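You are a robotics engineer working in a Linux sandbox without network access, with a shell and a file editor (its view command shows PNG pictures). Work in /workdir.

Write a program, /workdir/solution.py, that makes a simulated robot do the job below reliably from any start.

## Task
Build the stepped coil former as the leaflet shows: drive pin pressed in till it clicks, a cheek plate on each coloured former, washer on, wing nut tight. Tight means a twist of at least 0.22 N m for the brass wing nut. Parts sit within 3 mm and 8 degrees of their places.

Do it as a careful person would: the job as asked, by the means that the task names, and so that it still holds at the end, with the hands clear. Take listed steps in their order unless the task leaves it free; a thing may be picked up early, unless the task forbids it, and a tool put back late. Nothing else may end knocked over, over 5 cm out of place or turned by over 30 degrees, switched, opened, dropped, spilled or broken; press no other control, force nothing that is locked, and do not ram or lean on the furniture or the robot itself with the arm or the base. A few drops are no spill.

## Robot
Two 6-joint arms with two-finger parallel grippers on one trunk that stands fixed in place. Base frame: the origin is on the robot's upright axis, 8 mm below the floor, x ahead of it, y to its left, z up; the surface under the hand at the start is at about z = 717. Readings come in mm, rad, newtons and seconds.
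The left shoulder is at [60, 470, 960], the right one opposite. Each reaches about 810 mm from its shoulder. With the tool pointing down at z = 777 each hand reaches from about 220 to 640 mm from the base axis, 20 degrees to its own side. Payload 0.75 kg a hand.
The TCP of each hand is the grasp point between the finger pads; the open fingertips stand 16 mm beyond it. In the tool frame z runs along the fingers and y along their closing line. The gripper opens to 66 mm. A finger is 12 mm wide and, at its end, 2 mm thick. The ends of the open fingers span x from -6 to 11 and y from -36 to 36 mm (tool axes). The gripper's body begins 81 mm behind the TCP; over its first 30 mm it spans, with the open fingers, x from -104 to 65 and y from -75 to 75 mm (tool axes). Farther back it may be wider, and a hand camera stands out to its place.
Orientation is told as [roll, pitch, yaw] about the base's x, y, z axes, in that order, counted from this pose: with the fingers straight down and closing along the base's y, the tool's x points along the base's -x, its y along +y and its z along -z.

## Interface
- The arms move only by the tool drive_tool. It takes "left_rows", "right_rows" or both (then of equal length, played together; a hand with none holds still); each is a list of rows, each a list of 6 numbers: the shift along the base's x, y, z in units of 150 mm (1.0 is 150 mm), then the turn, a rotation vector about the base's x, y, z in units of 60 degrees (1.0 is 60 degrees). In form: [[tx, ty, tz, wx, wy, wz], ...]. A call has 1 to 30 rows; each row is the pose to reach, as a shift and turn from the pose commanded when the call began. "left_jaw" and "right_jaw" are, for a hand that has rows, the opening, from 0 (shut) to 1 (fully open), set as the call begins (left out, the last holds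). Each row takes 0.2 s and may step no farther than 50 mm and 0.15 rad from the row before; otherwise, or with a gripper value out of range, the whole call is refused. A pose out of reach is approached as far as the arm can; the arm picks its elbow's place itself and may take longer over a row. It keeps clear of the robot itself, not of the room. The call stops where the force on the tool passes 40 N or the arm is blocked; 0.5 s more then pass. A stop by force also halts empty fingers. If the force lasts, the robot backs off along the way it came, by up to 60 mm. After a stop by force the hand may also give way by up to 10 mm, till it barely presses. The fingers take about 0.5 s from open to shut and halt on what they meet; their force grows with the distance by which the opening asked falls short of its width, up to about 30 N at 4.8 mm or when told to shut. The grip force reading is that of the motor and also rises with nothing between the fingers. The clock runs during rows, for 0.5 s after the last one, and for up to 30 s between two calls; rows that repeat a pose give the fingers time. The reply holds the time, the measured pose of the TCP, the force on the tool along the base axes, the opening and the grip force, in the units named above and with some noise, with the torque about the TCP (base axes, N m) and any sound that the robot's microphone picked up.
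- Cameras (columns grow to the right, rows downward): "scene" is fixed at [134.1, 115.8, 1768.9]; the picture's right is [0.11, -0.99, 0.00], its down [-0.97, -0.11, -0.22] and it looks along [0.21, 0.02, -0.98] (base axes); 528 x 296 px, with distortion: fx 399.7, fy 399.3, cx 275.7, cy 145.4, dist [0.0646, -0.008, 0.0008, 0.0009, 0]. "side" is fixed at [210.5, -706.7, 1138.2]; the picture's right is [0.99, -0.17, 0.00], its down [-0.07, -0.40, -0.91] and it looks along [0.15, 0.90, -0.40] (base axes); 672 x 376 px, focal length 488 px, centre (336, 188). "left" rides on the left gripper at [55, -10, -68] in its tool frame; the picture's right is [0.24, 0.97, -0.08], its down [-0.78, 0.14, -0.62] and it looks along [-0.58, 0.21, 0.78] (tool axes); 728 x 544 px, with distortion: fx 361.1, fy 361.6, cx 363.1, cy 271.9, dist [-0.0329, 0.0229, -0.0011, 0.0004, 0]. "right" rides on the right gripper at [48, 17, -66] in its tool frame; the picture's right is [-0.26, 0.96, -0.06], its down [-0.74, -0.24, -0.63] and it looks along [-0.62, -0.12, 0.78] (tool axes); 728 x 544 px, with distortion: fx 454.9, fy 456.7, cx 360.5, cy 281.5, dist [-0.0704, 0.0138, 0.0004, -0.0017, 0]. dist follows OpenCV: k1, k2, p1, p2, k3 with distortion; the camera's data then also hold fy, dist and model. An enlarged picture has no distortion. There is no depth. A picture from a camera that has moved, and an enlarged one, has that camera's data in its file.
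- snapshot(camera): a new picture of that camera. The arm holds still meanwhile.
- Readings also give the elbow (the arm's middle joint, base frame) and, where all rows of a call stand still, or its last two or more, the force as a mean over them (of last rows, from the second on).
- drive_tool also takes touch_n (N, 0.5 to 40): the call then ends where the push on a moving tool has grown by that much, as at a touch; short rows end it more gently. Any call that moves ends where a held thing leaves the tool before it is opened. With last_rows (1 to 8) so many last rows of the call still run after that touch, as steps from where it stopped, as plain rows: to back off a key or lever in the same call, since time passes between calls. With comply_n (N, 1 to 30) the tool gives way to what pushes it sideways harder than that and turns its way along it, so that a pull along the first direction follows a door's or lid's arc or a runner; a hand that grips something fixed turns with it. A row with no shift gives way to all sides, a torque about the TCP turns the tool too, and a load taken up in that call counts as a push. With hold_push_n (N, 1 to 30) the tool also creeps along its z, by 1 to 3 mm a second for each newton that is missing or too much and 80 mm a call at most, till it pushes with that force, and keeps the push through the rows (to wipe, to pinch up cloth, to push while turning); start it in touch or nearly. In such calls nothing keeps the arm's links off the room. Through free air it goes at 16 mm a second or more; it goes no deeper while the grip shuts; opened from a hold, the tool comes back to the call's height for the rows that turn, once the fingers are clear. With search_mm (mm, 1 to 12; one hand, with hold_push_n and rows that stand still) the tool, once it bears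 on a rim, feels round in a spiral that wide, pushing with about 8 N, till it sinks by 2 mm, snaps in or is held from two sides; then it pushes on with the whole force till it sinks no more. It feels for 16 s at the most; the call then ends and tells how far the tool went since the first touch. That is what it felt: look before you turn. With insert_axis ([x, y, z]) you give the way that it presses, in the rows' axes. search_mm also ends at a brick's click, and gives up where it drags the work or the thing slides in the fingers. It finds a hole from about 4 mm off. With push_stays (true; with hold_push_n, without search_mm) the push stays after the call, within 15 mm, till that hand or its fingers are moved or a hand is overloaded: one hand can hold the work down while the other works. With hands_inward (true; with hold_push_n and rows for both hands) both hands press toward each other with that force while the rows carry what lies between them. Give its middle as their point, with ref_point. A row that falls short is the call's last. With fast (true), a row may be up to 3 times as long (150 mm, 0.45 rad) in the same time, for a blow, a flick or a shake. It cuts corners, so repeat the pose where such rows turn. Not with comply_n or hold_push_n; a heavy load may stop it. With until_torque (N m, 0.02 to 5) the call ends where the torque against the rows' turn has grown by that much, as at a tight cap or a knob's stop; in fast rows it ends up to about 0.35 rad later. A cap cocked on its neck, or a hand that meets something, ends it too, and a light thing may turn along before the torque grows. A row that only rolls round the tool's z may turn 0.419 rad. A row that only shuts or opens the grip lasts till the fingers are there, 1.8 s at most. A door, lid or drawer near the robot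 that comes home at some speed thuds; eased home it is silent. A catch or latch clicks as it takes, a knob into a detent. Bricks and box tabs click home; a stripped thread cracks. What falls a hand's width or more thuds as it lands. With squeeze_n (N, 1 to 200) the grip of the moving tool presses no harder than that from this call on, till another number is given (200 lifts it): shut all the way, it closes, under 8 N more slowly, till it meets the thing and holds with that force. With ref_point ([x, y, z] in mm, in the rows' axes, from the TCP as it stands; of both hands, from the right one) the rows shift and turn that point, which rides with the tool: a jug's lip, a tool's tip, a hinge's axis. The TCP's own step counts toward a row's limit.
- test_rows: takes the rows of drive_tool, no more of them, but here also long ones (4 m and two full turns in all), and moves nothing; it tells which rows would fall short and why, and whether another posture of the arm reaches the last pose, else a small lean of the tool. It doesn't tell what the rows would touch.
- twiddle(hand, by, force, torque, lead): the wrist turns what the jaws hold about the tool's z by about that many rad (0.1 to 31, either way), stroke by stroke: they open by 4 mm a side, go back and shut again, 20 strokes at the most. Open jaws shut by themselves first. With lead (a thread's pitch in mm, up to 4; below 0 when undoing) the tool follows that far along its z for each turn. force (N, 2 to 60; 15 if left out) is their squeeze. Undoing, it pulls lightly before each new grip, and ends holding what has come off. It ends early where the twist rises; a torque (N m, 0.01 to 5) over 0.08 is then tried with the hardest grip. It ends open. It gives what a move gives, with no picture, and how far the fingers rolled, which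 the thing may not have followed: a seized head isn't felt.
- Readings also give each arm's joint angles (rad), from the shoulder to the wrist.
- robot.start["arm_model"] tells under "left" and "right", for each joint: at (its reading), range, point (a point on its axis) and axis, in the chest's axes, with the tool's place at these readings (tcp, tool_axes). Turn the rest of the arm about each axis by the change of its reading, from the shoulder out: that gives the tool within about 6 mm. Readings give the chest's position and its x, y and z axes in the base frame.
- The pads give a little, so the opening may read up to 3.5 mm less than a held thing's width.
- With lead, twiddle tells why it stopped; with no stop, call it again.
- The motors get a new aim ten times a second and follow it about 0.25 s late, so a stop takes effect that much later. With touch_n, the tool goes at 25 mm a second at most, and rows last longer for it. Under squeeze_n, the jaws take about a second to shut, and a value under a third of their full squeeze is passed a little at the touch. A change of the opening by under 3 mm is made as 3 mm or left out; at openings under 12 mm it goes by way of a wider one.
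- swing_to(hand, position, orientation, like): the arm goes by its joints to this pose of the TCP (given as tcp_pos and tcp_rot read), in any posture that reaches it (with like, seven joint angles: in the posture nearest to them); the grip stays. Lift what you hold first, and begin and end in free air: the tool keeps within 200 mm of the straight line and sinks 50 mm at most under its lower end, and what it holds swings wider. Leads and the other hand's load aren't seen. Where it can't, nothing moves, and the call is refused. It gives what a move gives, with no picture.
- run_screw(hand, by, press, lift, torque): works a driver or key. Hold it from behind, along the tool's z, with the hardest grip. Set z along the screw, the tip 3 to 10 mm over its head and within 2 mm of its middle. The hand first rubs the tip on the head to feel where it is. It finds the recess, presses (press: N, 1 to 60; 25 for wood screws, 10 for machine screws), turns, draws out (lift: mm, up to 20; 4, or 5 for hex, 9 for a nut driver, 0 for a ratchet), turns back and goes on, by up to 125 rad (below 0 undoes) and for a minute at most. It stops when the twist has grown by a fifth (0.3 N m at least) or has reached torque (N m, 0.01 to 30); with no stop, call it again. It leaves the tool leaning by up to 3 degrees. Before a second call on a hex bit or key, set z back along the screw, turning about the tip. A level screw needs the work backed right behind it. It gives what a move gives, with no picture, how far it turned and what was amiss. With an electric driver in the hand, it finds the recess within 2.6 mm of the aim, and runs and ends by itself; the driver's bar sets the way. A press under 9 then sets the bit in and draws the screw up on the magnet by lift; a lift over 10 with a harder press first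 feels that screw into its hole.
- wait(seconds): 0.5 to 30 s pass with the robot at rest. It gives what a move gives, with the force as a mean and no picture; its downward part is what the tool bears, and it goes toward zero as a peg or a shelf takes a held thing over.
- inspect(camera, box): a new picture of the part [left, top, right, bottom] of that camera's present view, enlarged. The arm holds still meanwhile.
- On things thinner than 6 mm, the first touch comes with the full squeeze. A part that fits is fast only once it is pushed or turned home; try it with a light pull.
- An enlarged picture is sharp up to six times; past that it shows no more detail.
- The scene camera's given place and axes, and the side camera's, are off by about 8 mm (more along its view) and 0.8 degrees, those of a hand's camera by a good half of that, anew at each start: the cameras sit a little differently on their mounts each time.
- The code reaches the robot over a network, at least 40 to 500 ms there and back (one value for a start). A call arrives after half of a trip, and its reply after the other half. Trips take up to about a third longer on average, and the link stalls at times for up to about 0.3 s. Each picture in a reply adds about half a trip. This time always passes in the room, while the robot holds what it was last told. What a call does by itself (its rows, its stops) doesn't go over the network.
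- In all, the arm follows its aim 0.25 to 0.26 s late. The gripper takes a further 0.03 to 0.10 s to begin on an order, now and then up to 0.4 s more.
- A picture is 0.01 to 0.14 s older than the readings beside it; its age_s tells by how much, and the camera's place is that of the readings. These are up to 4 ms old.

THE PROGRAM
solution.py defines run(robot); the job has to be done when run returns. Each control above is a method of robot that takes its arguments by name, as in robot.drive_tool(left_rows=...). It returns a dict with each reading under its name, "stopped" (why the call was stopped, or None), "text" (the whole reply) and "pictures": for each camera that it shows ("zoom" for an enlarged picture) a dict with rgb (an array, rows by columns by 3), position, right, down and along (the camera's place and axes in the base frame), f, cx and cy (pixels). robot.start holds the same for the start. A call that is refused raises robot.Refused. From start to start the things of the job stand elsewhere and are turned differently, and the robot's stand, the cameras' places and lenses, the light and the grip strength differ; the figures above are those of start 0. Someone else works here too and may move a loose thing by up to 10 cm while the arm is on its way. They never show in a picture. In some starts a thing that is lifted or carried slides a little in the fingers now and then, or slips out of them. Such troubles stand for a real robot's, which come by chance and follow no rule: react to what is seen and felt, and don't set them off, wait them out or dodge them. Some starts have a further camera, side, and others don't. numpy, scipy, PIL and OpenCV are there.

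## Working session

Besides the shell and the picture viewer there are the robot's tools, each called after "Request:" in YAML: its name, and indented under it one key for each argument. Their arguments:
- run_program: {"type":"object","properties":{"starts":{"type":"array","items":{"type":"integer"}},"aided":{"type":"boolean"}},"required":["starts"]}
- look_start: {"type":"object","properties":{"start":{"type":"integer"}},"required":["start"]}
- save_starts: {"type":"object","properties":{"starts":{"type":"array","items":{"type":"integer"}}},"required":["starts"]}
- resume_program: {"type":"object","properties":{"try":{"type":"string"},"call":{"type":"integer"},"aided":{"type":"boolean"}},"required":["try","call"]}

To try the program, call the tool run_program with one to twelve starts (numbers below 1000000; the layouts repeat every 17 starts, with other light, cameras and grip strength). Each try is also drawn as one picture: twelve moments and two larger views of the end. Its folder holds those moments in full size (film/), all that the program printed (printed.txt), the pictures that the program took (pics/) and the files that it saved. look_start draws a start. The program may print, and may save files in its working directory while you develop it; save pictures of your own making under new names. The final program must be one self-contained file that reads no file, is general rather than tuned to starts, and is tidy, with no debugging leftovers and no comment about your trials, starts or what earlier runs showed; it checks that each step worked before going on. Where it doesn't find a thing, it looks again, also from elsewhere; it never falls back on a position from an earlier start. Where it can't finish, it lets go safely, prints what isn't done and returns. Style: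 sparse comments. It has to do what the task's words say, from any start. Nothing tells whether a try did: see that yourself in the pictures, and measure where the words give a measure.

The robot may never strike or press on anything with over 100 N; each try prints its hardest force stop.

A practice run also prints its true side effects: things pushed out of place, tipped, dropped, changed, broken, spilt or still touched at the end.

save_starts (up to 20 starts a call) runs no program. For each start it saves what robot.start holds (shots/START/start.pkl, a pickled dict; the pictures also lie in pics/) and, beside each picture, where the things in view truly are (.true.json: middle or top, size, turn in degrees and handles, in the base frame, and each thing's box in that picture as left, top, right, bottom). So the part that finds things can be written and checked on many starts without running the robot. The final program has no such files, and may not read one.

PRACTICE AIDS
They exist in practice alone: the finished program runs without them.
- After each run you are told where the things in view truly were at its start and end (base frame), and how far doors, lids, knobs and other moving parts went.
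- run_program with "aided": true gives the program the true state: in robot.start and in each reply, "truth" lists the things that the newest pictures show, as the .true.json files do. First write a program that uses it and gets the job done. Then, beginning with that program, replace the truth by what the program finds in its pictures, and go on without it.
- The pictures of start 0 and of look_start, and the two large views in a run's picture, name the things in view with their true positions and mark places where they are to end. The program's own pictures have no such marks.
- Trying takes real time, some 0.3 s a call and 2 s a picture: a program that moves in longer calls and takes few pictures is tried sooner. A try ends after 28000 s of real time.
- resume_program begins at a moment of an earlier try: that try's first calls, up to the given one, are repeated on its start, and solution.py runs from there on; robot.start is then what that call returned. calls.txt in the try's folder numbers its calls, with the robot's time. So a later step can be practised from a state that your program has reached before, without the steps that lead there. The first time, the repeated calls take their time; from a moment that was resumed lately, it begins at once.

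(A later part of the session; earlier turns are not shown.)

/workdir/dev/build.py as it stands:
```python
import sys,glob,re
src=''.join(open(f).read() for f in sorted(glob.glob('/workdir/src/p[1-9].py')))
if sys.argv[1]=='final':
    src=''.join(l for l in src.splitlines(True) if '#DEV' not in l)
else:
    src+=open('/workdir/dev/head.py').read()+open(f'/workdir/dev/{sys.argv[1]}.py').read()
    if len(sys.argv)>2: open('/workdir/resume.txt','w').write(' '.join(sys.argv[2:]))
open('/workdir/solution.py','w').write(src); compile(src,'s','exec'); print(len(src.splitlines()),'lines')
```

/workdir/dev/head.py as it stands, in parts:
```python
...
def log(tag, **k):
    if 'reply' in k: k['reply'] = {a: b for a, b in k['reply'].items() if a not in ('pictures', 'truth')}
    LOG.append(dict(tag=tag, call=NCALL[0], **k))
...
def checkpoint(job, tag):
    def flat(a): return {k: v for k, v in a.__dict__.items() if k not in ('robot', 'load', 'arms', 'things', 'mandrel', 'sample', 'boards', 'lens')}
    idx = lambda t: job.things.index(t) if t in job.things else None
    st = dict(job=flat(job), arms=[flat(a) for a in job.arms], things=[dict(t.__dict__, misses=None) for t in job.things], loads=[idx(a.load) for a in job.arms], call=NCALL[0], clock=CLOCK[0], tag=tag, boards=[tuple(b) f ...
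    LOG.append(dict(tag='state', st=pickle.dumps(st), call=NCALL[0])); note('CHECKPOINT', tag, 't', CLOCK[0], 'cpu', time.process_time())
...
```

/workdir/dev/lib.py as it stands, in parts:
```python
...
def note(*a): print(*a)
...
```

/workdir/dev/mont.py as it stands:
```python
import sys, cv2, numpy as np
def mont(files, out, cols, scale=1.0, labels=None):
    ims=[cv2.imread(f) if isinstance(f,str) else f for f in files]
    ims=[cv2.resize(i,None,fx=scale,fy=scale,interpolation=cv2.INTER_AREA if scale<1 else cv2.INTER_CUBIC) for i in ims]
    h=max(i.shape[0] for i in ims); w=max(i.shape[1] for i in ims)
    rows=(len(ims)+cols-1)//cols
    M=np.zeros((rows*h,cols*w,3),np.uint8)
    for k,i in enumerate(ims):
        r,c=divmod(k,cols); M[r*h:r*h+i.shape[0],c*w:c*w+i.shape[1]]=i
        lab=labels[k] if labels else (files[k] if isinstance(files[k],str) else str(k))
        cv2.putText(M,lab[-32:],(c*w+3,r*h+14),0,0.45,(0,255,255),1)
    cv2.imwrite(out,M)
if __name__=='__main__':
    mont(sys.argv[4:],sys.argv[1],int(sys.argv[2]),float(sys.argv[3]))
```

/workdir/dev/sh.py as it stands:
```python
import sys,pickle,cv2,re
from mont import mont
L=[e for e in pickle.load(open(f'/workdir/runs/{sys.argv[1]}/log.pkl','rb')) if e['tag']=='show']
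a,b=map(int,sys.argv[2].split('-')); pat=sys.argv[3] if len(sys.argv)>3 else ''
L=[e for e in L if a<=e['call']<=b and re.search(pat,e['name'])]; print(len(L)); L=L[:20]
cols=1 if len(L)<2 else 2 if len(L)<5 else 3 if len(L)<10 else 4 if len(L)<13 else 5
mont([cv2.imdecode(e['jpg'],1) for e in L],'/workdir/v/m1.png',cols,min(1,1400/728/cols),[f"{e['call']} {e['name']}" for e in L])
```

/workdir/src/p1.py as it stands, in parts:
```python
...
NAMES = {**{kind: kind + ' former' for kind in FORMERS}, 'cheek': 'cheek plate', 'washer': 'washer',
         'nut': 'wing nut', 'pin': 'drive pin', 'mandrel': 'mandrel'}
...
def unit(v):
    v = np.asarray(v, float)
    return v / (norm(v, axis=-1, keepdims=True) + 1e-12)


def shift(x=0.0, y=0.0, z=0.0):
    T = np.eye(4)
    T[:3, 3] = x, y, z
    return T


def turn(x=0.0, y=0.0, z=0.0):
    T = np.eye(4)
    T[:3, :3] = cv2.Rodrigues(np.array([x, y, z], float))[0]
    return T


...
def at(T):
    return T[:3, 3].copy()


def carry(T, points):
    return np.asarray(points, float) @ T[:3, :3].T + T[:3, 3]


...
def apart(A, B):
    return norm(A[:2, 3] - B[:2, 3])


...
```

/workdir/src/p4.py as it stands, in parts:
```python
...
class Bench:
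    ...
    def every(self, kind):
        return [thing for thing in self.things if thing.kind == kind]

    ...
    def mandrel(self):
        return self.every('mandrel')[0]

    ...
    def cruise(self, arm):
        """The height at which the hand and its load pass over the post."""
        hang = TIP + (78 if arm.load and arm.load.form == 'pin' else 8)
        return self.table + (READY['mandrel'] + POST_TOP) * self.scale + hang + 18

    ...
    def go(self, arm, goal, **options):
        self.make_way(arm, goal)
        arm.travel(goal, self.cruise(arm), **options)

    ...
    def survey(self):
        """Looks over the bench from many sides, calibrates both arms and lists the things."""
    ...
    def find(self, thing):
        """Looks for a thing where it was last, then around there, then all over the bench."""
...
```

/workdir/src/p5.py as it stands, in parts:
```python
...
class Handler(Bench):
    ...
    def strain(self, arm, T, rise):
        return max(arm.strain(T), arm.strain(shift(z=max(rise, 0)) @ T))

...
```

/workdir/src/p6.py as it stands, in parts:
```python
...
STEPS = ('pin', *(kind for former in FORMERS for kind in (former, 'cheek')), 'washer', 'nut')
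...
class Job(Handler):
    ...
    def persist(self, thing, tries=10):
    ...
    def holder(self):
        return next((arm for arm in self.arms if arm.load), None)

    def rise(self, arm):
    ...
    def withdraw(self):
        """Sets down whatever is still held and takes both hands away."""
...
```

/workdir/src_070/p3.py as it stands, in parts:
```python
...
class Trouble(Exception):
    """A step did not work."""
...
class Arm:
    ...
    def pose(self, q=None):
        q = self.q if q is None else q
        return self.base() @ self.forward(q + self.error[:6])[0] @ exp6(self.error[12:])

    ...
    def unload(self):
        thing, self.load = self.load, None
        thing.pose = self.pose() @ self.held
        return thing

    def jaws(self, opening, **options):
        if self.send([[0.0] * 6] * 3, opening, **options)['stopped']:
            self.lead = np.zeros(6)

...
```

```bash
cd /workdir && cat > dev/e25.py <<'EOF'
def main(j):
    fresh = not j.things
    if fresh: j.survey(); checkpoint(j, 'survey')
    rng = np.random.default_rng(int(j.scale * 1e4) + len(j.stack))
    seen, read = {}, j.robot._r.inspect
    def inspect(**k):
        NCALL[0] += 1; r = read(**k); seen['truth'] = r.get('truth'); log('truth', truth_=r.get('truth')); return r
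    j.robot.inspect = inspect
    approach, dropped = Job.approach, set()
    def dropping(self, arm, height):
        t = arm.load
        if t.kind == 'pin' or t in dropped: return approach(self, arm, height)
        dropped.add(t)
        here, m = arm.pose(), self.mandrel.pose
        for _ in range(50):
            d = at(here) - at(m); d[2] = 0
            r = rng.uniform(40, 105) if rng.random() < 0.55 else rng.uniform(100, max(norm(d), 110))
            p = at(m) + r * carry(turn(z=rng.normal() * 25 / r), unit(d)); p[2] = self.cruise(arm) + 8
            T = shift(*p - at(here)) @ here @ turn(rng.normal() * 0.15, rng.normal() * 0.15, rng.normal() * 0.3)
            if p[0] > 260 and arm.strain(T) < 4: break
        else: return approach(self, arm, height)
        self.go(arm, T); arm.jaws(arm.width + 7); arm.unload()
        note('DROP', t.kind, p, r); t.known = False; checkpoint(self, 'drop')
        raise Trouble('practice drop')
    Job.approach = dropping
    Job.turn_nut = lambda *a: None
    for t in j.things:
        if not t.known and t.kind in NAMES:
            with suppress(Missing): j.find(t)
    for kind in STEPS[len(j.stack):]:
        t = min(j.every(kind), key=lambda t: (not t.known, apart(t.pose, j.mandrel.pose)))
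        try:
            j.persist(t, 7); j.stack += (kind,); j.things.remove(t); note('OK', kind)
        except Trouble as e:
            note('FAILED', kind, e); print('FAILED', NCALL[0], kind, e); j.things.remove(t)
            if kind == 'pin' or j.holder(): break
            for a in j.arms: j.rise(a)
        checkpoint(j, kind)
    j.withdraw()
_run = run
def run(robot):
    _run(robot)
    raise RuntimeError('end of measurement; this build does not do the job')
EOF
python3 dev/build.py e25
```

```text
2142 lines
```

Request:
run_program:
  starts: [2,5,9,12,14,17]
  aided: true

```text
start 2: the program crashed; ended at 3024 s after 1564 calls; force stops 0; side effects: none; picture: runs/074_start2/film.png
truly, at the start (base frame, mm): mandrel foot middle [431.0, 135.0, 766.0], turned -161.0 degrees; white former middle [309.0, -35.0, 721.0], turned -101.0 degrees; brown cheek plate middle [435.0, 495.0, 726.0], turned -8.0 degrees; blue former middle [425.0, -35.0, 721.0], turned 23.0 degrees; brown cheek plate middle [423.0, 411.0, 726.0], turned -8.0 degrees; green former middle [322.0, -131.0, 721.0], turned 87.0 degrees; brown cheek plate middle [411.0, 327.0, 726.0], turned -8.0 degrees; yellow former middle [360.0, -225.0, 721.0], turned -3.0 degrees; brown cheek plate middle [317.0, 515.0, 726.0], turned -5.0 degrees; red former middle [379.0, -111.0, 721.0], turned -122.0 degrees; brown cheek plate middle [304.0, 431.0, 726.0], turned 157.0 degrees; wide washer middle [293.0, 342.0, 726.0], turned -89.0 degrees; drive pin middle [308.0, -202.0, 759.0], turned 127.0 degrees; brass wing nut middle [280.0, -209.0, 725.0], turned 79.0 degrees; former board middle [344.0, -108.0, 722.0], turned -97.0 degrees; cheek board middle [365.0, 419.0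, 716.0], turned -98.0 degrees
truly, at the end (base frame, mm): mandrel foot middle [290.0, 93.0, 766.0], turned -114.0 degrees; white former middle [290.0, 92.0, 741.0], turned -114.0 degrees; brown cheek plate middle [289.0, 93.0, 804.0], turned -115.0 degrees; blue former middle [289.0, 92.0, 756.0], turned 66.0 degrees; brown cheek plate middle [198.0, 184.0, 710.0], turned -143.0 degrees; green former middle [289.0, 93.0, 771.0], turned -114.0 degrees; brown cheek plate middle [289.0, 92.0, 749.0], turned -114.0 degrees; yellow former middle [289.0, 93.0, 782.0], turned 66.0 degrees; brown cheek plate middle [290.0, 92.0, 789.0], turned -114.0 degrees; red former middle [289.0, 93.0, 797.0], turned -115.0 degrees; brown cheek plate middle [290.0, 92.0, 763.0], turned 66.0 degrees; wide washer middle [290.0, 93.0, 807.0], turned -99.0 degrees; drive pin middle [282.0, 76.0, 767.0], turned -69.0 degrees; brass wing nut middle [439.0, 68.0, 715.0], turned 1.0 degrees; cheek board middle [362.0, 413.0, 716.0], turned -99.0 degrees; copper wire middle [665.0, 484.0, 716.0]
FAILED 896 cheek the cheek plate cannot be reached
FAILED 1563 nut the wing nut is on its side
Traceback (most recent call last):
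  File "solution.py", line 2142, in run
    raise RuntimeError('end of measurement; this build does not do the job')
RuntimeError: end of measurement; this build does not do the job

start 5: the program crashed; ended at 2756 s after 1205 calls; force stops 0; side effects: none; picture: runs/074_start5/film.png
truly, at the start (base frame, mm): mandrel foot middle [514.0, 4.0, 765.0], turned -131.0 degrees; white former middle [368.0, -150.0, 716.0], turned 132.0 degrees; brown cheek plate middle [464.0, 365.0, 721.0], turned -9.0 degrees; blue former middle [495.0, -154.0, 716.0], turned -123.0 degrees; brown cheek plate middle [451.0, 281.0, 721.0], turned -9.0 degrees; green former middle [340.0, -239.0, 716.0], turned -71.0 degrees; brown cheek plate middle [438.0, 197.0, 721.0], turned -9.0 degrees; yellow former middle [455.0, -334.0, 716.0], turned 37.0 degrees; brown cheek plate middle [343.0, 384.0, 721.0], turned -9.0 degrees; red former middle [468.0, -242.0, 716.0], turned 3.0 degrees; brown cheek plate middle [326.0, 302.0, 721.0], turned -161.0 degrees; wide washer middle [317.0, 217.0, 720.0], turned -80.0 degrees; drive pin middle [369.0, -295.0, 757.0], turned 99.0 degrees; brass wing nut middle [370.0, -355.0, 721.0], turned 1.0 degrees; former board middle [407.0, -235.0, 717.0], turned -96.0 degrees; cheek board middle [391.0, 290.0, 711.0], turned -99.0 degrees
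truly, at the end (base frame, mm): mandrel foot middle [344.0, 0.0, 765.0], turned -118.0 degrees; white former middle [344.0, 1.0, 738.0], turned 62.0 degrees; brown cheek plate middle [344.0, 1.0, 809.0], turned 61.0 degrees; blue former middle [344.0, 0.0, 754.0], turned -119.0 degrees; brown cheek plate middle [344.0, 0.0, 762.0], turned -119.0 degrees; green former middle [344.0, 0.0, 769.0], turned 61.0 degrees; brown cheek plate middle [344.0, 0.0, 746.0], turned -118.0 degrees; yellow former middle [343.0, 0.0, 785.0], turned 62.0 degrees; brown cheek plate middle [344.0, 0.0, 793.0], turned -118.0 degrees; red former middle [344.0, 0.0, 801.0], turned 61.0 degrees; brown cheek plate middle [344.0, 0.0, 777.0], turned 61.0 degrees; wide washer middle [344.0, 1.0, 812.0], turned -105.0 degrees; drive pin middle [334.0, -17.0, 765.0], turned 138.0 degrees; brass wing nut middle [344.0, 0.0, 834.0], turned -73.0 degrees; cheek board middle [391.0, 290.0, 711.0], turned -99.0 degrees; former board middle [407.0, -235.0, 717.0], turned -96.0 degrees
Traceback (most recent call last):
  File "solution.py", line 2142, in run
    raise RuntimeError('end of measurement; this build does not do the job')
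RuntimeError: end of measurement; this build does not do the job

start 9: the program crashed; ended at 3181 s after 1339 calls; force stops 0; side effects: none; picture: runs/074_start9/film.png
truly, at the start (base frame, mm): mandrel foot middle [435.0, 139.0, 764.0], turned 73.0 degrees; white former middle [429.0, -15.0, 717.0], turned -117.0 degrees; brown cheek plate middle [459.0, 524.0, 721.0], turned -12.0 degrees; blue former middle [318.0, 35.0, 717.0], turned -25.0 degrees; brown cheek plate middle [442.0, 442.0, 721.0], turned -12.0 degrees; green former middle [302.0, -44.0, 717.0], turned -13.0 degrees; brown cheek plate middle [425.0, 360.0, 721.0], turned -12.0 degrees; yellow former middle [346.0, -204.0, 717.0], turned 83.0 degrees; brown cheek plate middle [346.0, 548.0, 721.0], turned -12.0 degrees; red former middle [389.0, -91.0, 717.0], turned 96.0 degrees; brown cheek plate middle [329.0, 463.0, 721.0], turned 168.0 degrees; wide washer middle [309.0, 380.0, 721.0], turned -87.0 degrees; drive pin middle [292.0, -139.0, 757.0], turned 37.0 degrees; brass wing nut middle [259.0, -156.0, 722.0], turned 62.0 degrees; former board middle [353.0, -73.0, 718.0], turned -98.0 degrees; cheek board middle [385.0, 454.0, 711.0], turned -102.0 degrees
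truly, at the end (base frame, mm): mandrel foot middle [434.0, 139.0, 764.0], turned 73.0 degrees; white former middle [434.0, 139.0, 738.0], turned 71.0 degrees; brown cheek plate middle [434.0, 139.0, 792.0], turned -109.0 degrees; blue former middle [434.0, 139.0, 754.0], turned 71.0 degrees; brown cheek plate middle [434.0, 139.0, 761.0], turned -109.0 degrees; green former middle [434.0, 139.0, 769.0], turned -109.0 degrees; brown cheek plate middle [434.0, 139.0, 746.0], turned -109.0 degrees; yellow former middle [434.0, 139.0, 785.0], turned 71.0 degrees; brown cheek plate middle [434.0, 139.0, 808.0], turned 72.0 degrees; red former middle [434.0, 139.0, 800.0], turned -109.0 degrees; brown cheek plate middle [434.0, 139.0, 777.0], turned 71.0 degrees; wide washer middle [434.0, 139.0, 812.0], turned 39.0 degrees; drive pin middle [440.0, 157.0, 765.0], turned -42.0 degrees; brass wing nut middle [434.0, 139.0, 833.0], turned -38.0 degrees; cheek board middle [390.0, 440.0, 711.0], turned -103.0 degrees; copper wire middle [675.0, 514.0, 711.0]
Traceback (most recent call last):
  File "solution.py", line 2142, in run
    raise RuntimeError('end of measurement; this build does not do the job')
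RuntimeError: end of measurement; this build does not do the job

start 12: the program crashed; ended at 3485 s after 1382 calls; force stops 0; side effects: none; picture: runs/074_start12/film.png
truly, at the start (base frame, mm): mandrel foot middle [393.0, -32.0, 768.0], turned 160.0 degrees; white former middle [257.0, -185.0, 722.0], turned 176.0 degrees; brown cheek plate middle [438.0, 310.0, 727.0], turned -6.0 degrees; blue former middle [361.0, -333.0, 722.0], turned 6.0 degrees; brown cheek plate middle [428.0, 217.0, 727.0], turned -6.0 degrees; green former middle [356.0, -200.0, 722.0], turned -88.0 degrees; brown cheek plate middle [419.0, 125.0, 727.0], turned -6.0 degrees; yellow former middle [307.0, -390.0, 722.0], turned 174.0 degrees; brown cheek plate middle [303.0, 320.0, 727.0], turned -173.0 degrees; red former middle [390.0, -266.0, 722.0], turned 179.0 degrees; brown cheek plate middle [300.0, 233.0, 727.0], turned 176.0 degrees; wide washer middle [287.0, 139.0, 727.0], turned 66.0 degrees; drive pin middle [254.0, -350.0, 761.0], turned 163.0 degrees; brass wing nut middle [225.0, -355.0, 727.0], turned 146.0 degrees; former board middle [309.0, -272.0, 723.0], turned -94.0 degrees; cheek board middle [363.0, 224.0, 717.0], turned -96.0 degrees
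truly, at the end (base frame, mm): mandrel foot middle [344.0, -7.0, 768.0], turned 169.0 degrees; white former middle [344.0, -7.0, 743.0], turned 167.0 degrees; brown cheek plate middle [344.0, -7.0, 780.0], turned 168.0 degrees; blue former middle [344.0, -7.0, 758.0], turned -15.0 degrees; brown cheek plate middle [343.0, -7.0, 765.0], turned -16.0 degrees; green former middle [344.0, -7.0, 773.0], turned 164.0 degrees; brown cheek plate middle [344.0, -7.0, 810.0], turned -18.0 degrees; yellow former middle [344.0, -7.0, 788.0], turned 166.0 degrees; brown cheek plate middle [344.0, -7.0, 795.0], turned 166.0 degrees; red former middle [344.0, -7.0, 803.0], turned -16.0 degrees; brown cheek plate middle [344.0, -7.0, 750.0], turned 167.0 degrees; wide washer middle [344.0, -7.0, 814.0], turned -98.0 degrees; drive pin middle [326.0, -3.0, 768.0], turned 147.0 degrees; brass wing nut middle [353.0, -90.0, 716.0], turned 89.0 degrees; cheek board middle [376.0, 278.0, 717.0], turned -89.0 degrees; former board middle [309.0, -272.0, 723.0], turned -94.0 degrees
FAILED 1381 nut the wing nut cannot be reached
Traceback (most recent call last):
  File "solution.py", line 2142, in run
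    raise RuntimeError('end of measurement; this build does not do the job')
RuntimeError: end of measurement; this build does not do the job

start 14: the program crashed; ended at 3179 s after 1334 calls; force stops 0; side effects: none; picture: runs/074_start14/film.png
truly, at the start (base frame, mm): mandrel foot middle [340.0, 129.0, 762.0], turned 4.0 degrees; white former middle [361.0, -6.0, 716.0], turned 139.0 degrees; brown cheek plate middle [357.0, 493.0, 721.0], turned 2.0 degrees; blue former middle [260.0, -25.0, 716.0], turned 55.0 degrees; brown cheek plate middle [360.0, 405.0, 721.0], turned 2.0 degrees; green former middle [287.0, -240.0, 714.0], turned 81.0 degrees; brown cheek plate middle [364.0, 316.0, 721.0], turned 2.0 degrees; yellow former middle [356.0, -238.0, 709.0], turned -175.0 degrees; brown cheek plate middle [241.0, 489.0, 721.0], turned -18.0 degrees; red former middle [346.0, -72.0, 716.0], turned -171.0 degrees; brown cheek plate middle [241.0, 402.0, 721.0], turned 167.0 degrees; wide washer middle [243.0, 312.0, 720.0], turned 73.0 degrees; drive pin middle [293.0, -194.0, 754.0], turned -105.0 degrees; brass wing nut middle [236.0, -197.0, 721.0], turned 82.0 degrees; former board middle [319.0, -97.0, 717.0], turned -88.0 degrees; coil former leaflet middle [667.0, 119.0, 837.0], turned -88.0 degrees
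truly, at the end (base frame, mm): mandrel foot middle [294.0, 87.0, 762.0], turned -5.0 degrees; white former middle [294.0, 87.0, 737.0], turned 177.0 degrees; brown cheek plate middle [294.0, 87.0, 803.0], turned -1.0 degrees; blue former middle [294.0, 87.0, 751.0], turned 177.0 degrees; brown cheek plate middle [294.0, 87.0, 773.0], turned -3.0 degrees; green former middle [294.0, 87.0, 766.0], turned -1.0 degrees; brown cheek plate middle [294.0, 87.0, 744.0], turned -3.0 degrees; yellow former middle [294.0, 87.0, 781.0], turned 178.0 degrees; brown cheek plate middle [294.0, 87.0, 788.0], turned -1.0 degrees; red former middle [294.0, 87.0, 795.0], turned -1.0 degrees; brown cheek plate middle [294.0, 87.0, 759.0], turned 177.0 degrees; wide washer middle [293.0, 86.0, 806.0], turned -56.0 degrees; drive pin middle [312.0, 86.0, 762.0], turned -172.0 degrees; brass wing nut middle [294.0, 87.0, 826.0], turned -52.0 degrees; cheek board middle [302.0, 397.0, 711.0], turned -87.0 degrees; copper wire middle [570.0, 544.0, 712.0]
Traceback (most recent call last):
  File "solution.py", line 2142, in run
    raise RuntimeError('end of measurement; this build does not do the job')
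RuntimeError: end of measurement; this build does not do the job

start 17: the program crashed; ended at 2121 s after 1120 calls; force stops 0; side effects: none; picture: runs/074_start17/film.png
truly, at the start (base frame, mm): mandrel foot middle [371.0, 133.0, 777.0], turned 21.0 degrees; white former middle [279.0, 23.0, 731.0], turned -151.0 degrees; brown cheek plate middle [357.0, 507.0, 737.0], turned 4.0 degrees; blue former middle [382.0, 17.0, 731.0], turned -143.0 degrees; brown cheek plate middle [364.0, 417.0, 737.0], turned 4.0 degrees; green former middle [308.0, -109.0, 731.0], turned -61.0 degrees; brown cheek plate middle [371.0, 326.0, 737.0], turned 4.0 degrees; yellow former middle [305.0, -229.0, 723.0], turned -146.0 degrees; brown cheek plate middle [228.0, 499.0, 737.0], turned 12.0 degrees; red former middle [362.0, -98.0, 731.0], turned 142.0 degrees; brown cheek plate middle [241.0, 407.0, 737.0], turned -176.0 degrees; wide washer middle [248.0, 317.0, 736.0], turned 92.0 degrees; drive pin middle [305.0, -175.0, 770.0], turned 123.0 degrees; brass wing nut middle [249.0, -136.0, 736.0], turned 75.0 degrees; former board middle [337.0, -76.0, 732.0], turned -92.0 degrees; cheek board middle [303.0, 412.0, 726.0], turned -86.0 degrees
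truly, at the end (base frame, mm): mandrel foot middle [300.0, 130.0, 777.0], turned 22.0 degrees; white former middle [300.0, 129.0, 752.0], turned 22.0 degrees; brown cheek plate middle [300.0, 129.0, 820.0], turned 20.0 degrees; blue former middle [300.0, 129.0, 767.0], turned -158.0 degrees; brown cheek plate middle [300.0, 130.0, 789.0], turned -160.0 degrees; green former middle [301.0, 129.0, 782.0], turned -157.0 degrees; brown cheek plate middle [300.0, 129.0, 759.0], turned 22.0 degrees; yellow former middle [300.0, 130.0, 797.0], turned 20.0 degrees; brown cheek plate middle [300.0, 130.0, 805.0], turned -160.0 degrees; red former middle [300.0, 130.0, 812.0], turned -160.0 degrees; brown cheek plate middle [300.0, 129.0, 774.0], turned -158.0 degrees; wide washer middle [300.0, 130.0, 823.0], turned 98.0 degrees; drive pin middle [318.0, 137.0, 778.0], turned -8.0 degrees; brass wing nut middle [300.0, 130.0, 843.0], turned -46.0 degrees; cheek board middle [301.0, 412.0, 726.0], turned -86.0 degrees; copper wire middle [563.0, 565.0, 726.0]
Traceback (most recent call last):
  File "solution.py", line 2142, in run
    raise RuntimeError('end of measurement; this build does not do the job')
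RuntimeError: end of measurement; this build does not do the job
```

```bash
cd /workdir && cp final_070.py solution.py; for s in 2 5 9; do echo == $s; grep -E "DROP|FOUND|TROUBLE|RAKE|OK|FAILED|STAND" runs/074_start$s/notes.txt | grep -v -E "FOUND mandrel|practice drop" | awk '/DROP/{if(n>3)printf "%s",buf; buf="";n=0} {buf=buf substr($0,1,110) "\n"; n++} END{if(n>3)printf "%s",buf}' | tr -s ' '; done
```

```text
== 2
536 DROP cheek [299.65 166.23 874.75] 74.951
548 FOUND cheek [196.09 183.22 711.72] 0.0 0.925
596 TROUBLE the cheek plate cannot be reached
608 FOUND cheek [196.35 183.37 711.24] 0.0 0.76
656 TROUBLE the cheek plate cannot be reached
668 FOUND cheek [196.27 183.35 711.49] 0.0 0.771
716 TROUBLE the cheek plate cannot be reached
728 FOUND cheek [196.08 183.25 711.12] 0.0 0.755
776 TROUBLE the cheek plate cannot be reached
788 FOUND cheek [196.31 183.29 711.61] 0.0 0.763
836 TROUBLE the cheek plate cannot be reached
848 FOUND cheek [196.22 183.24 711.24] 0.0 0.76
896 TROUBLE the cheek plate cannot be reached
896 FAILED cheek the cheek plate cannot be reached
1117 DROP cheek [401.96 412.4 874.75] 340.639
1135 FOUND cheek [385.25 404.99 727.03] 0.163 0.997
1163 OK cheek
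1167 TROUBLE the washer is not where it was
1181 FOUND washer [288.5 336.97 726.78] 0.0 1.0
1197 DROP washer [291.75 150.76 874.75] 57.539
1209 FOUND washer [473.66 285.86 719.21] 0.0 0.82
1213 TROUBLE the washer is not where it was
1227 FOUND washer [480.1 289.6 712.2] 0.0 1.0
1258 OK washer
1301 DROP nut [357. 14.35 874.75] 104.499
1316 FOUND lying nut [490.01 39.21 711.35] 0.254 0.92
1317 STAND [2.68 0.72]
1349 FOUND lying nut [437.82 68.36 714.85] 0.242 0.893
1349 TROUBLE the wing nut is on its side
1361 FOUND lying nut [437.85 68.43 714.74] 0.242 0.912
1362 STAND [2.17 0.72]
1393 FOUND lying nut [435.72 70.13 712.79] 0.244 0.864
1393 TROUBLE the wing nut is on its side
1405 FOUND lying nut [435.27 70.44 714.41] 0.247 0.881
1406 STAND [2.17 0.72]
1434 FOUND lying nut [437.3 65.69 715.96] 0.247 0.907
1434 TROUBLE the wing nut is on its side
1446 FOUND lying nut [437.65 65.21 713.54] 0.239 0.867
1447 STAND [2.16 0.72]
1478 FOUND lying nut [437. 67.95 714.29] 0.242 0.893
1478 TROUBLE the wing nut is on its side
1490 FOUND lying nut [437.1 67.97 713.91] 0.244 0.87
1491 STAND [2.17 0.72]
1521 FOUND lying nut [436.74 67.51 713.44] 0.241 0.884
1521 TROUBLE the wing nut is on its side
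1533 FOUND lying nut [436.08 68.21 716.71] 0.245 0.89
1534 STAND [2.17 0.72]
1563 FOUND lying nut [437.51 65. 714.07] 0.241 0.884
1563 TROUBLE the wing nut is on its side
1563 FAILED nut the wing nut is on its side
== 5
220 DROP white [366.19 -44.56 876.24] 47.191
232 FOUND white [387.61 -56.38 728.67] 0.447 0.995
233 RAKE white right [387.61 -56.38 728.67] 0.447 [80. 0. 0.] 0.596 [-0.34 0.83 0.43]
253 FOUND white [390.92 -57.07 725.04] 0.332 1.0
288 OK white
376 DROP blue [383.4 -59.42 876.24] 68.554
388 FOUND blue [389.35 -70.1 715.83] 0.001 0.997
392 TROUBLE the blue former is not where it was
406 FOUND blue [389.1 -70.06 715.47] 0.001 1.0
410 TROUBLE the blue former is not where it was
424 FOUND blue [389.16 -70.12 715.92] 0.001 0.992
428 TROUBLE the blue former is not where it was
442 FOUND blue [389.14 -69.73 718.01] 0.124 1.0
458 TROUBLE the fingers did not get the blue former
473 FOUND blue [393.33 -74.29 716.14] 0.001 0.997
474 RAKE blue right [393.33 -74.29 716.14] 0.001 [21.21 21.21 0. ] -0.153 [-0.64 0.64 0.43]
496 FOUND blue [409.22 -55.06 714.01] 0.001 1.0
534 OK blue
624 DROP green [369.82 -76.42 876.24] 78.139
636 FOUND green [377.18 -83.77 723.69] 0.0 0.983
643 TROUBLE the green former is not where it was
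657 FOUND green [377.09 -84.48 727.34] 0.18 1.0
691 OK green
1085 DROP nut [ 404.62 -200.28 876.24] 207.194
1097 FOUND lying nut [ 385.25 -274.25 715.39] 0.27 0.763
1098 STAND [-1.7 -0.55]
1127 FOUND lying nut [ 388.89 -274.43 716.7 ] 0.336 0.773
1127 TROUBLE the wing nut is on its side
1139 FOUND lying nut [ 388.76 -274.23 715.92] 0.336 0.826
1140 STAND [1.15 0.72]
1158 TROUBLE the wing nut slipped out of the fingers
1174 FOUND nut [ 402.43 -261.88 720.17] 0.0 0.88
1203 OK nut
== 9
252 DROP cheek [427.62 226.93 876.71] 85.219
264 FOUND cheek [426.65 239.33 716.54] 0.264 1.0
299 OK cheek
305 TROUBLE the blue former is not where it was
319 FOUND blue [403.14 -8.21 722.54] 0.001 0.991
398 DROP cheek [459.95 284.45 876.71] 144.984
410 FOUND cheek [457.29 291.59 712.58] 0.001 0.974
424 TROUBLE the fingers did not get the cheek plate
439 FOUND cheek [451.59 259.75 707.47] 0.0 1.0
472 OK cheek
660 DROP yellow [401.1 86.67 876.71] 64.816
672 FOUND yellow [425.11 -56.97 725.12] 0.0 1.0
733 OK yellow
737 TROUBLE the cheek plate is not where it was
751 FOUND cheek [459.56 519.45 723.92] 0.0 0.982
765 DROP cheek [446.14 284.68 876.71] 142.563
777 FOUND cheek [451.14 286.41 713.23] 0.001 0.99
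783 TROUBLE the cheek plate is not where it was
797 FOUND cheek [451.28 286.62 713.5 ] 0.001 0.977
810 TROUBLE the fingers did not get the cheek plate
825 FOUND cheek [456.49 247.86 707.38] 0.0 1.0
856 OK cheek
897 DROP red [407.72 104.07 876.71] 45.562
909 FOUND red [406.38 102. 807.66] 0.0 1.0
938 OK red
942 TROUBLE the cheek plate is not where it was
956 FOUND cheek [348.58 537.68 724.35] 0.0 0.969
971 DROP cheek [429.78 253.51 876.71] 111.044
983 FOUND cheek [433.13 253.35 707.77] 0.0 1.0
1004 TROUBLE the cheek plate slipped out of the fingers
1156 FOUND at last mandrel [432.95 142.34 733.23] 0.002 0.582
1162 FOUND cheek [433.4 142.07 811.17] 0.0 0.932
1162 OK cheek
1166 TROUBLE the washer is not where it was
1180 FOUND washer [309.17 369.51 721.76] 0.0 1.0
1285 DROP nut [338.82 22.24 876.71] 152.924
1297 FOUND nut [336.61 21.3 720.89] 0.0 0.863
1324 TROUBLE the wing nut slipped out of the fingers
1338 FOUND nut [433.04 142.32 834.05] 0.001 0.841
1338 OK nut
```

```bash
cd /workdir && for s in 12 14 17; do echo == $s; grep -E "DROP|FOUND|TROUBLE|RAKE|OK|FAILED|STAND" runs/074_start$s/notes.txt | grep -v -E "FOUND mandrel|practice drop" | awk '/DROP/{if(n>3)printf "%s",buf; buf="";n=0} {buf=buf substr($0,1,110) "\n"; n++} END{if(n>3)printf "%s",buf}' | tr -s ' '; done; grep -c DROP runs/074_*/notes.txt
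```

```text
== 12
187 DROP white [304.27 -43.68 877.26] 53.296
199 FOUND white [293.6 -61.71 729.06] 0.369 0.974
200 RAKE white right [293.6 -61.71 729.06] 0.369 [-25.98 -15. 0. ] 0.475 [-0.34 0.83 0.43]
219 FOUND white [284.18 -67.03 720.65] 0.001 1.0
237 TROUBLE the fingers did not get the white former
255 FOUND white [283.44 -74.89 720.63] 0.0 1.0
292 OK white
309 DROP cheek [367.17 55.91 877.26] 65.717
325 FOUND cheek [364.16 56.69 725.26] 0.001 0.964
340 TROUBLE the fingers did not get the cheek plate
359 FOUND cheek [359.66 83.33 721.29] 0.244 0.971
360 RAKE cheek left [359.66 83.33 721.29] 0.244 [10.35 38.64 0. ] 0.202 [-0.9 0. 0.43]
378 FOUND cheek [298. 247.87 729.26] 0.0 1.0
412 OK cheek
428 DROP blue [ 365.24 -302.15 877.26] 299.709
440 FOUND blue [ 358.85 -291.15 727.72] 0.0 1.0
479 OK blue
484 TROUBLE the cheek plate is not where it was
501 FOUND cheek [298.54 335.33 728.75] 0.0 0.986
580 DROP green [342.93 -94.08 877.26] 90.418
592 FOUND green [ 347.83 -106.43 720.15] 0.0 1.0
622 OK green
627 TROUBLE the cheek plate is not where it was
644 FOUND cheek [434. 330.27 729.01] 0.0 0.994
730 DROP yellow [ 324.73 -323.93 877.26] 320.681
742 FOUND yellow [ 319.47 -320.17 728.28] 0.0 1.0
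774 OK yellow
779 TROUBLE the cheek plate is not where it was
803 FOUND cheek [357.75 112.55 723. ] 0.203 0.865
818 TROUBLE the fingers did not get the cheek plate
837 FOUND cheek [380.23 66.11 717.73] 0.221 1.0
838 RAKE cheek left [380.23 66.11 717.73] 0.221 [ 0. 50. 0.] 1.141 [-0.64 -0.64 0.43]
858 FOUND cheek [376.45 103.26 727.26] 0.249 0.99
874 DROP cheek [368.6 71.36 877.26] 81.686
889 FOUND cheek [355.57 70.07 720.63] 0.353 0.987
890 RAKE cheek left [355.57 70.07 720.63] 0.353 [15.53 57.96 0. ] 1.437 [-0.64 -0.64 0.43]
909 FOUND cheek [363.09 114.8 721.11] 0.297 1.0
942 OK cheek
948 TROUBLE the red former is not where it was
962 FOUND red [ 392.54 -238.63 727.94] 0.0 1.0
976 DROP red [359.36 -78.08 877.26] 76.617
988 FOUND red [355.04 -84.35 720.25] 0.0 1.0
1009 TROUBLE the mandrel is not where it was
1023 TROUBLE the mandrel is not where it was
1075 OK red
1081 TROUBLE the cheek plate is not where it was
1098 FOUND cheek [368.34 162.23 720.28] 0.0 0.948
1113 DROP cheek [360.37 101.91 877.26] 108.14
1128 FOUND cheek [358.39 103.16 715.76] 0.001 0.984
1163 OK cheek
1168 TROUBLE the washer is not where it was
1186 FOUND washer [304.47 186.81 728.55] 0.0 1.0
1266 DROP nut [280.6 -70.72 877.26] 89.199
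1301 FOUND lying nut [365.29 -72.47 719.18] 0.538 0.801
1302 STAND [1.04 0.72]
1318 TROUBLE the fingers did not get the wing nut
1333 FOUND lying nut [352.14 -86.62 714.09] 0.271 0.881
1333 TROUBLE the wing nut cannot be reached
1345 FOUND lying nut [352.18 -86.57 714.08] 0.271 0.879
1345 TROUBLE the wing nut cannot be reached
1357 FOUND lying nut [352.16 -86.68 714.11] 0.27 0.876
1357 TROUBLE the wing nut cannot be reached
1369 FOUND lying nut [351.95 -86.6 715.13] 0.27 0.879
1369 TROUBLE the wing nut cannot be reached
1381 FOUND lying nut [351.9 -86.55 715.15] 0.271 0.887
1381 TROUBLE the wing nut cannot be reached
1381 FAILED nut the wing nut cannot be reached
== 14
460 DROP cheek [296.72 148.32 868.54] 59.088
472 FOUND cheek [291.9 149.42 716.06] 0.404 0.992
473 RAKE cheek left [291.9 149.42 716.06] 0.404 [15. 25.98 0. ] 2.662 [ 0.64 0.64 -0.43]
494 FOUND cheek [291.99 149.33 716.12] 0.405 0.987
532 OK cheek
984 DROP cheek [346.56 253.74 868.54] 174.126
996 FOUND cheek [341.38 257.75 711.17] 0.001 0.974
1002 TROUBLE the cheek plate is not where it was
1016 FOUND cheek [341.26 257.9 710.83] 0.001 0.977
1020 TROUBLE the cheek plate is not where it was
1034 FOUND cheek [341.36 257.74 710.73] 0.001 0.969
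1049 TROUBLE the fingers did not get the cheek plate
1064 FOUND cheek [347.19 217.68 706.2 ] 0.0 1.0
1095 OK cheek
1101 TROUBLE the washer is not where it was
1115 FOUND washer [238.97 307.63 722.1 ] 0.0 1.0
1229 DROP nut [294.07 41.7 868.54] 47.893
1250 FOUND nut [286.86 47.81 730.97] 0.618 0.847
1258 TROUBLE the wing nut is not where it was
1282 FOUND nut [288.57 46.88 730.02] 0.58 0.843
1305 TROUBLE the wing nut sits askew in the fingers
1332 OK nut
== 17
220 DROP cheek [340.44 153.03 886.87] 47.778
232 FOUND cheek [370.16 171.7 730.54] 0.256 1.0
266 OK cheek
273 TROUBLE the blue former is not where it was
287 FOUND blue [351.67 -17.79 735.41] 0.0 1.0
452 DROP green [332.81 102.08 886.87] 44.167
464 FOUND green [341.88 77.78 736.63] 0.471 0.995
465 RAKE green left [341.88 77.78 736.63] 0.471 [57.96 15.53 0. ] 1.868 [-0.83 -0.34 0.43]
483 FOUND green [359.44 80.38 728.41] 0.0 1.0
498 TROUBLE the fingers did not get the green former
513 FOUND green [360.61 74.41 728.05] 0.0 1.0
514 RAKE green left [360.61 74.41 728.05] 0.0 [38.64 10.35 0. ] 1.012 [0.34 0.83 0.43]
536 FOUND green [395.72 84.6 728.49] 0.0 1.0
571 OK green
853 DROP red [300.66 70.32 886.87] 60.926
865 FOUND standing red [315.47 64.02 740.8 ] 0.0 0.971
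867 RAKE standing red right [315.47 64.02 740.8 ] 0.0 [ -2.53 -17.15 0. ] 2.276 [ 0.34 -0.83 -0.43]
890 FOUND red [313.52 49.77 735.57] 0.0 1.0
921 OK red
runs/074_start12/notes.txt:12
runs/074_start14/notes.txt:12
runs/074_start17/notes.txt:12
runs/074_start2/notes.txt:12
runs/074_start5/notes.txt:12
runs/074_start9/notes.txt:12
```

```bash
cd /workdir && awk '$1>=1361 && $1<=1393' runs/074_start2/notes.txt | cut -c1-200; cd dev; python3 sh.py 074_start2 1361-1434 'nut|put|held'
```

```text
1361 spot lying nut [437.85  68.43 714.74] [0.91, 0.91, 0.91, 0.91, 0.91, 0.91]
1361 FOUND lying nut [437.85  68.43 714.74] 0.242 0.912
1362 plan lying nut 7.731 left tilt -0.0 59.389 0 10
1362 STAND [2.17 0.72]
1365    settle [-0.21  0.33 -0.7 ]
1366 refresh nut 0.805 1.0 [ 0.45 -1.04  0.55  0.25  0.81 -0.21]
1366    settle [  0.26  -0.71 -44.15]
1368 refresh nut 0.792 1.0 [-0.02  0.54 -1.35  0.42  2.52  1.71]
1369    settle [ 0.48  1.14 -9.2 ]
1370    settle [-1.84 -0.54 -0.76]
1371    settle [ 0.42 -1.    0.1 ]
1373 at grip [-0.56  0.01  2.26]
1373    settle [ 0.54 -0.06 -2.26]
1374 width 45.6 45.389
1376 place 0.001 [437.   72.  718.9] 0.0
1379    settle [ -0.54   0.44 -15.24]
1380    settle [-0.91  0.69 -1.32]
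1382 put [-1.22  2.45 -1.48] [ 1.3 -1.9 -3.2] 45.6
1393 spot lying nut [435.72  70.13 712.79] [0.86, 0.86, 0.86, 0.86, 0.86, 0.86]
1393 FOUND lying nut [435.72  70.13 712.79] 0.244 0.864
1393 TROUBLE the wing nut is on its side
10
```

View /workdir/v/m1.png

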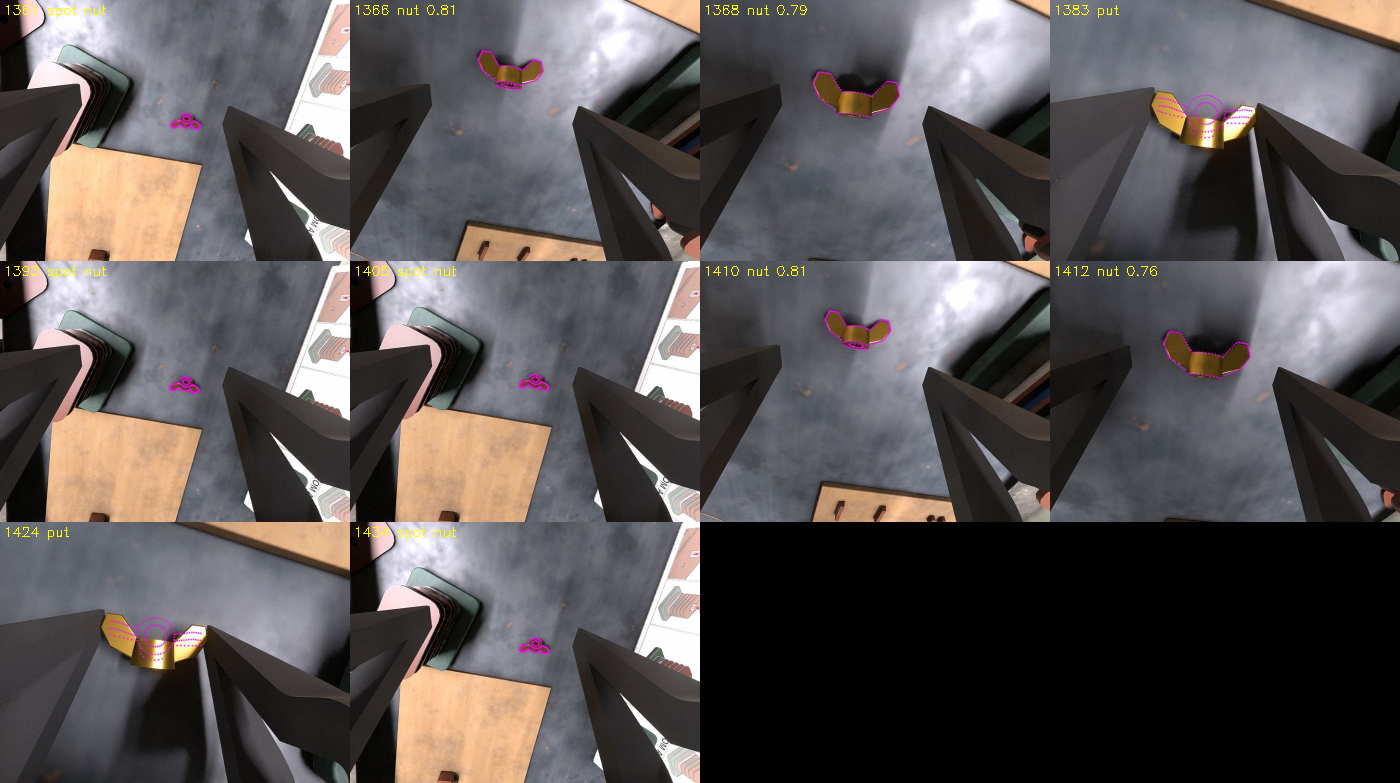

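```bash
cd /workdir && for f in runs/*/notes.txt; do grep -q "STAND" $f && { echo == $f; grep -E "STAND|FOUND (lying )?nut|TROUBLE|^[0-9]+ put " $f | grep -A4 STAND | grep -v '^--' | cut -c1-100 | tr -s ' '; }; done | head -170
```

```text
== runs/039_start69/notes.txt
617 STAND [-1.07 -0.5 ]
629 TROUBLE the fingers did not get the wing nut
648 FOUND lying nut [ 219.57 -290.28 728.88] 0.0 0.901
649 STAND [-1.07 -0.5 ]
699 FOUND lying nut [255.56 -42.7 720.25] 0.0 0.858
699 TROUBLE the wing nut lies on its side
715 FOUND lying nut [255.91 -41.86 718.3 ] 0.0 0.787
716 STAND [-2.07 -0.5 ]
719 TROUBLE the wing nut is not where it was
738 FOUND lying nut [255.67 -42.51 719.94] 0.0 0.848
740 STAND [-2.07 -0.5 ]
743 TROUBLE the wing nut is not where it was
761 FOUND lying nut [255.68 -42.46 719.07] 0.0 0.844
763 STAND [-2.07 -0.5 ]
766 TROUBLE the wing nut is not where it was
784 FOUND lying nut [255.79 -42.6 719.88] 0.0 0.844
786 STAND [-2.07 -0.5 ]
789 TROUBLE the wing nut is not where it was
807 FOUND lying nut [255.64 -42.65 719.69] 0.0 0.855
809 STAND [-2.07 -0.5 ]
812 TROUBLE the wing nut is not where it was
== runs/040_start69/notes.txt
620 STAND [1.68 0.72]
639 TROUBLE the wing nut slipped out of the fingers
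648 FOUND nut [ 336.42 -290.92 729.8 ] 0.0 0.773
674 FOUND nut [ 268.74 -269.59 729.72] 0.0 0.878
699 FOUND nut [ 234.51 -262.36 730.71] 0.0 0.888
== runs/043_start69/notes.txt
648 STAND [1.7 0.72]
670 put [ 0.69 2.04 -1.44] [0.2 0. 2.7] 41.6
681 FOUND nut [ 383.4 -285.99 729.46] 0.0 0.893
710 FOUND lying nut [ 385.98 -253.06 728.48] 0.226 0.901
711 STAND [1.71 0.72]
728 put [ 2.98 -1.33 -0.18] [ 1.5 -2.2 5.3] 44.3
738 FOUND lying nut [ 391.4 -261.99 726.74] 0.269 0.929
738 TROUBLE the wing nut lies on its side
744 FOUND lying nut [ 391.64 -261.99 726.76] 0.25 0.921
745 STAND [1.68 0.72]
764 put [2.67 0.61 1.86] [ 0. -0.5 6.4] 45.6
774 FOUND nut [ 371.83 -254.64 730.49] 0.0 0.901
799 FOUND nut [ 241.5 -212.5 730.99] 0.0 0.909
829 FOUND nut [ 282.83 -271.14 731.56] 0.0 0.91
858 STAND [1.17 0.72]
880 put [ 4.41 -1.26 0.81] [ 0. -5.1 5.2] 44.8
890 FOUND nut [ 345.47 -193.53 730.68] 0.0 0.911
920 FOUND lying nut [ 300.22 -220.85 724.6 ] 0.27 0.762
921 STAND [1.16 0.72]
924 TROUBLE the wing nut is not where it was
932 FOUND lying nut [ 300.64 -220.88 724.53] 0.27 0.833
933 STAND [1.16 0.72]
937 TROUBLE the wing nut is not where it was
945 FOUND lying nut [ 300.73 -220.76 724.71] 0.27 0.851
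946 STAND [1.16 0.72]
950 TROUBLE the wing nut is not where it was
958 FOUND lying nut [ 300.23 -221.07 727.27] 0.332 0.837
959 STAND [1.16 0.72]
978 put [2.07 0.51 0.95] [-0.5 -2.6 4.6] 44.8
988 FOUND nut [ 343.37 -216.28 729.36] 0.0 0.888
== runs/051_start69/notes.txt
650 STAND [1.68 0.72]
670 put [1.12 2.47 0.08] [1.2 0.2 3.8] 45.1
681 FOUND nut [ 379.46 -276.06 730.36] 0.0 0.885
710 FOUND lying nut [ 378.08 -260.57 727.14] 0.269 0.907
711 STAND [2.2 0.72]
729 put [-0.86 -0.24 -1.01] [-1.5 -1.9 1.9] 45.6
739 FOUND lying nut [ 383.71 -269.18 726.22] 0.247 0.904
739 TROUBLE the wing nut lies on its side
745 FOUND lying nut [ 383.64 -269.04 726.56] 0.269 0.884
746 STAND [1.7 0.72]
765 put [-0.5 0.52 -0.46] [-0.5 -1.3 4.1] 45.6
775 FOUND nut [ 378.73 -264.61 729.59] 0.0 0.875
801 FOUND lying nut [ 226.52 -208.65 729.71] 0.281 0.791
809 STAND [2.08 0.72]
830 put [ 1.51 -0.28 -2.06] [-0.3 -4.3 3.8] 45.1
840 FOUND lying nut [ 348.81 -221.62 726.93] 0.255 0.887
840 TROUBLE the wing nut lies on its side
846 FOUND lying nut [ 348.84 -221.44 727.33] 0.269 0.915
847 STAND [1.7 0.72]
863 put [1.83 1.53 0.12] [ 0.2 -1.1 3. ] 45.6
873 FOUND nut [ 356.26 -228.46 731.25] 0.0 0.885
== runs/074_start12/notes.txt
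1302 STAND [1.04 0.72]
1318 TROUBLE the fingers did not get the wing nut
1333 FOUND lying nut [352.14 -86.62 714.09] 0.271 0.881
1333 TROUBLE the wing nut cannot be reached
1345 FOUND lying nut [352.18 -86.57 714.08] 0.271 0.879
== runs/074_start2/notes.txt
1317 STAND [2.68 0.72]
1338 put [ 1.42 0.24 -2.61] [ 5.3 -3.9 -4.9] 45.6
1349 FOUND lying nut [437.82 68.36 714.85] 0.242 0.893
1349 TROUBLE the wing nut is on its side
1361 FOUND lying nut [437.85 68.43 714.74] 0.242 0.912
1362 STAND [2.17 0.72]
1382 put [-1.22 2.45 -1.48] [ 1.3 -1.9 -3.2] 45.6
1393 FOUND lying nut [435.72 70.13 712.79] 0.244 0.864
1393 TROUBLE the wing nut is on its side
1405 FOUND lying nut [435.27 70.44 714.41] 0.247 0.881
1406 STAND [2.17 0.72]
1423 put [ 1.04 -0.67 -0.21] [ 4.2 -4. -2.8] 45.6
1434 FOUND lying nut [437.3 65.69 715.96] 0.247 0.907
1434 TROUBLE the wing nut is on its side
1446 FOUND lying nut [437.65 65.21 713.54] 0.239 0.867
1447 STAND [2.16 0.72]
1467 put [ 0.57 0.8 -1.38] [ 5.6 -3.7 -4.3] 45.6
1478 FOUND lying nut [437. 67.95 714.29] 0.242 0.893
1478 TROUBLE the wing nut is on its side
1490 FOUND lying nut [437.1 67.97 713.91] 0.244 0.87
1491 STAND [2.17 0.72]
1510 put [-0.03 0.63 -1.13] [ 4.7 -4.5 -5.7] 45.6
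1521 FOUND lying nut [436.74 67.51 713.44] 0.241 0.884
1521 TROUBLE the wing nut is on its side
1533 FOUND lying nut [436.08 68.21 716.71] 0.245 0.89
1534 STAND [2.17 0.72]
1552 put [ 0.81 -2.24 -1.24] [ 4.9 -4.6 -3.8] 45.6
1563 FOUND lying nut [437.51 65. 714.07] 0.241 0.884
1563 TROUBLE the wing nut is on its side
== runs/074_start5/notes.txt
1098 STAND [-1.7 -0.55]
1117 put [-2.2 0.7 -3. ] [-0.3 -0.3 1.7] 48.8
1127 FOUND lying nut [ 388.89 -274.43 716.7 ] 0.336 0.773
1127 TROUBLE the wing nut is on its side
1139 FOUND lying nut [ 388.76 -274.23 715.92] 0.336 0.826
1140 STAND [1.15 0.72]
1158 TROUBLE the wing nut slipped out of the fingers
1174 FOUND nut [ 402.43 -261.88 720.17] 0.0 0.88
```

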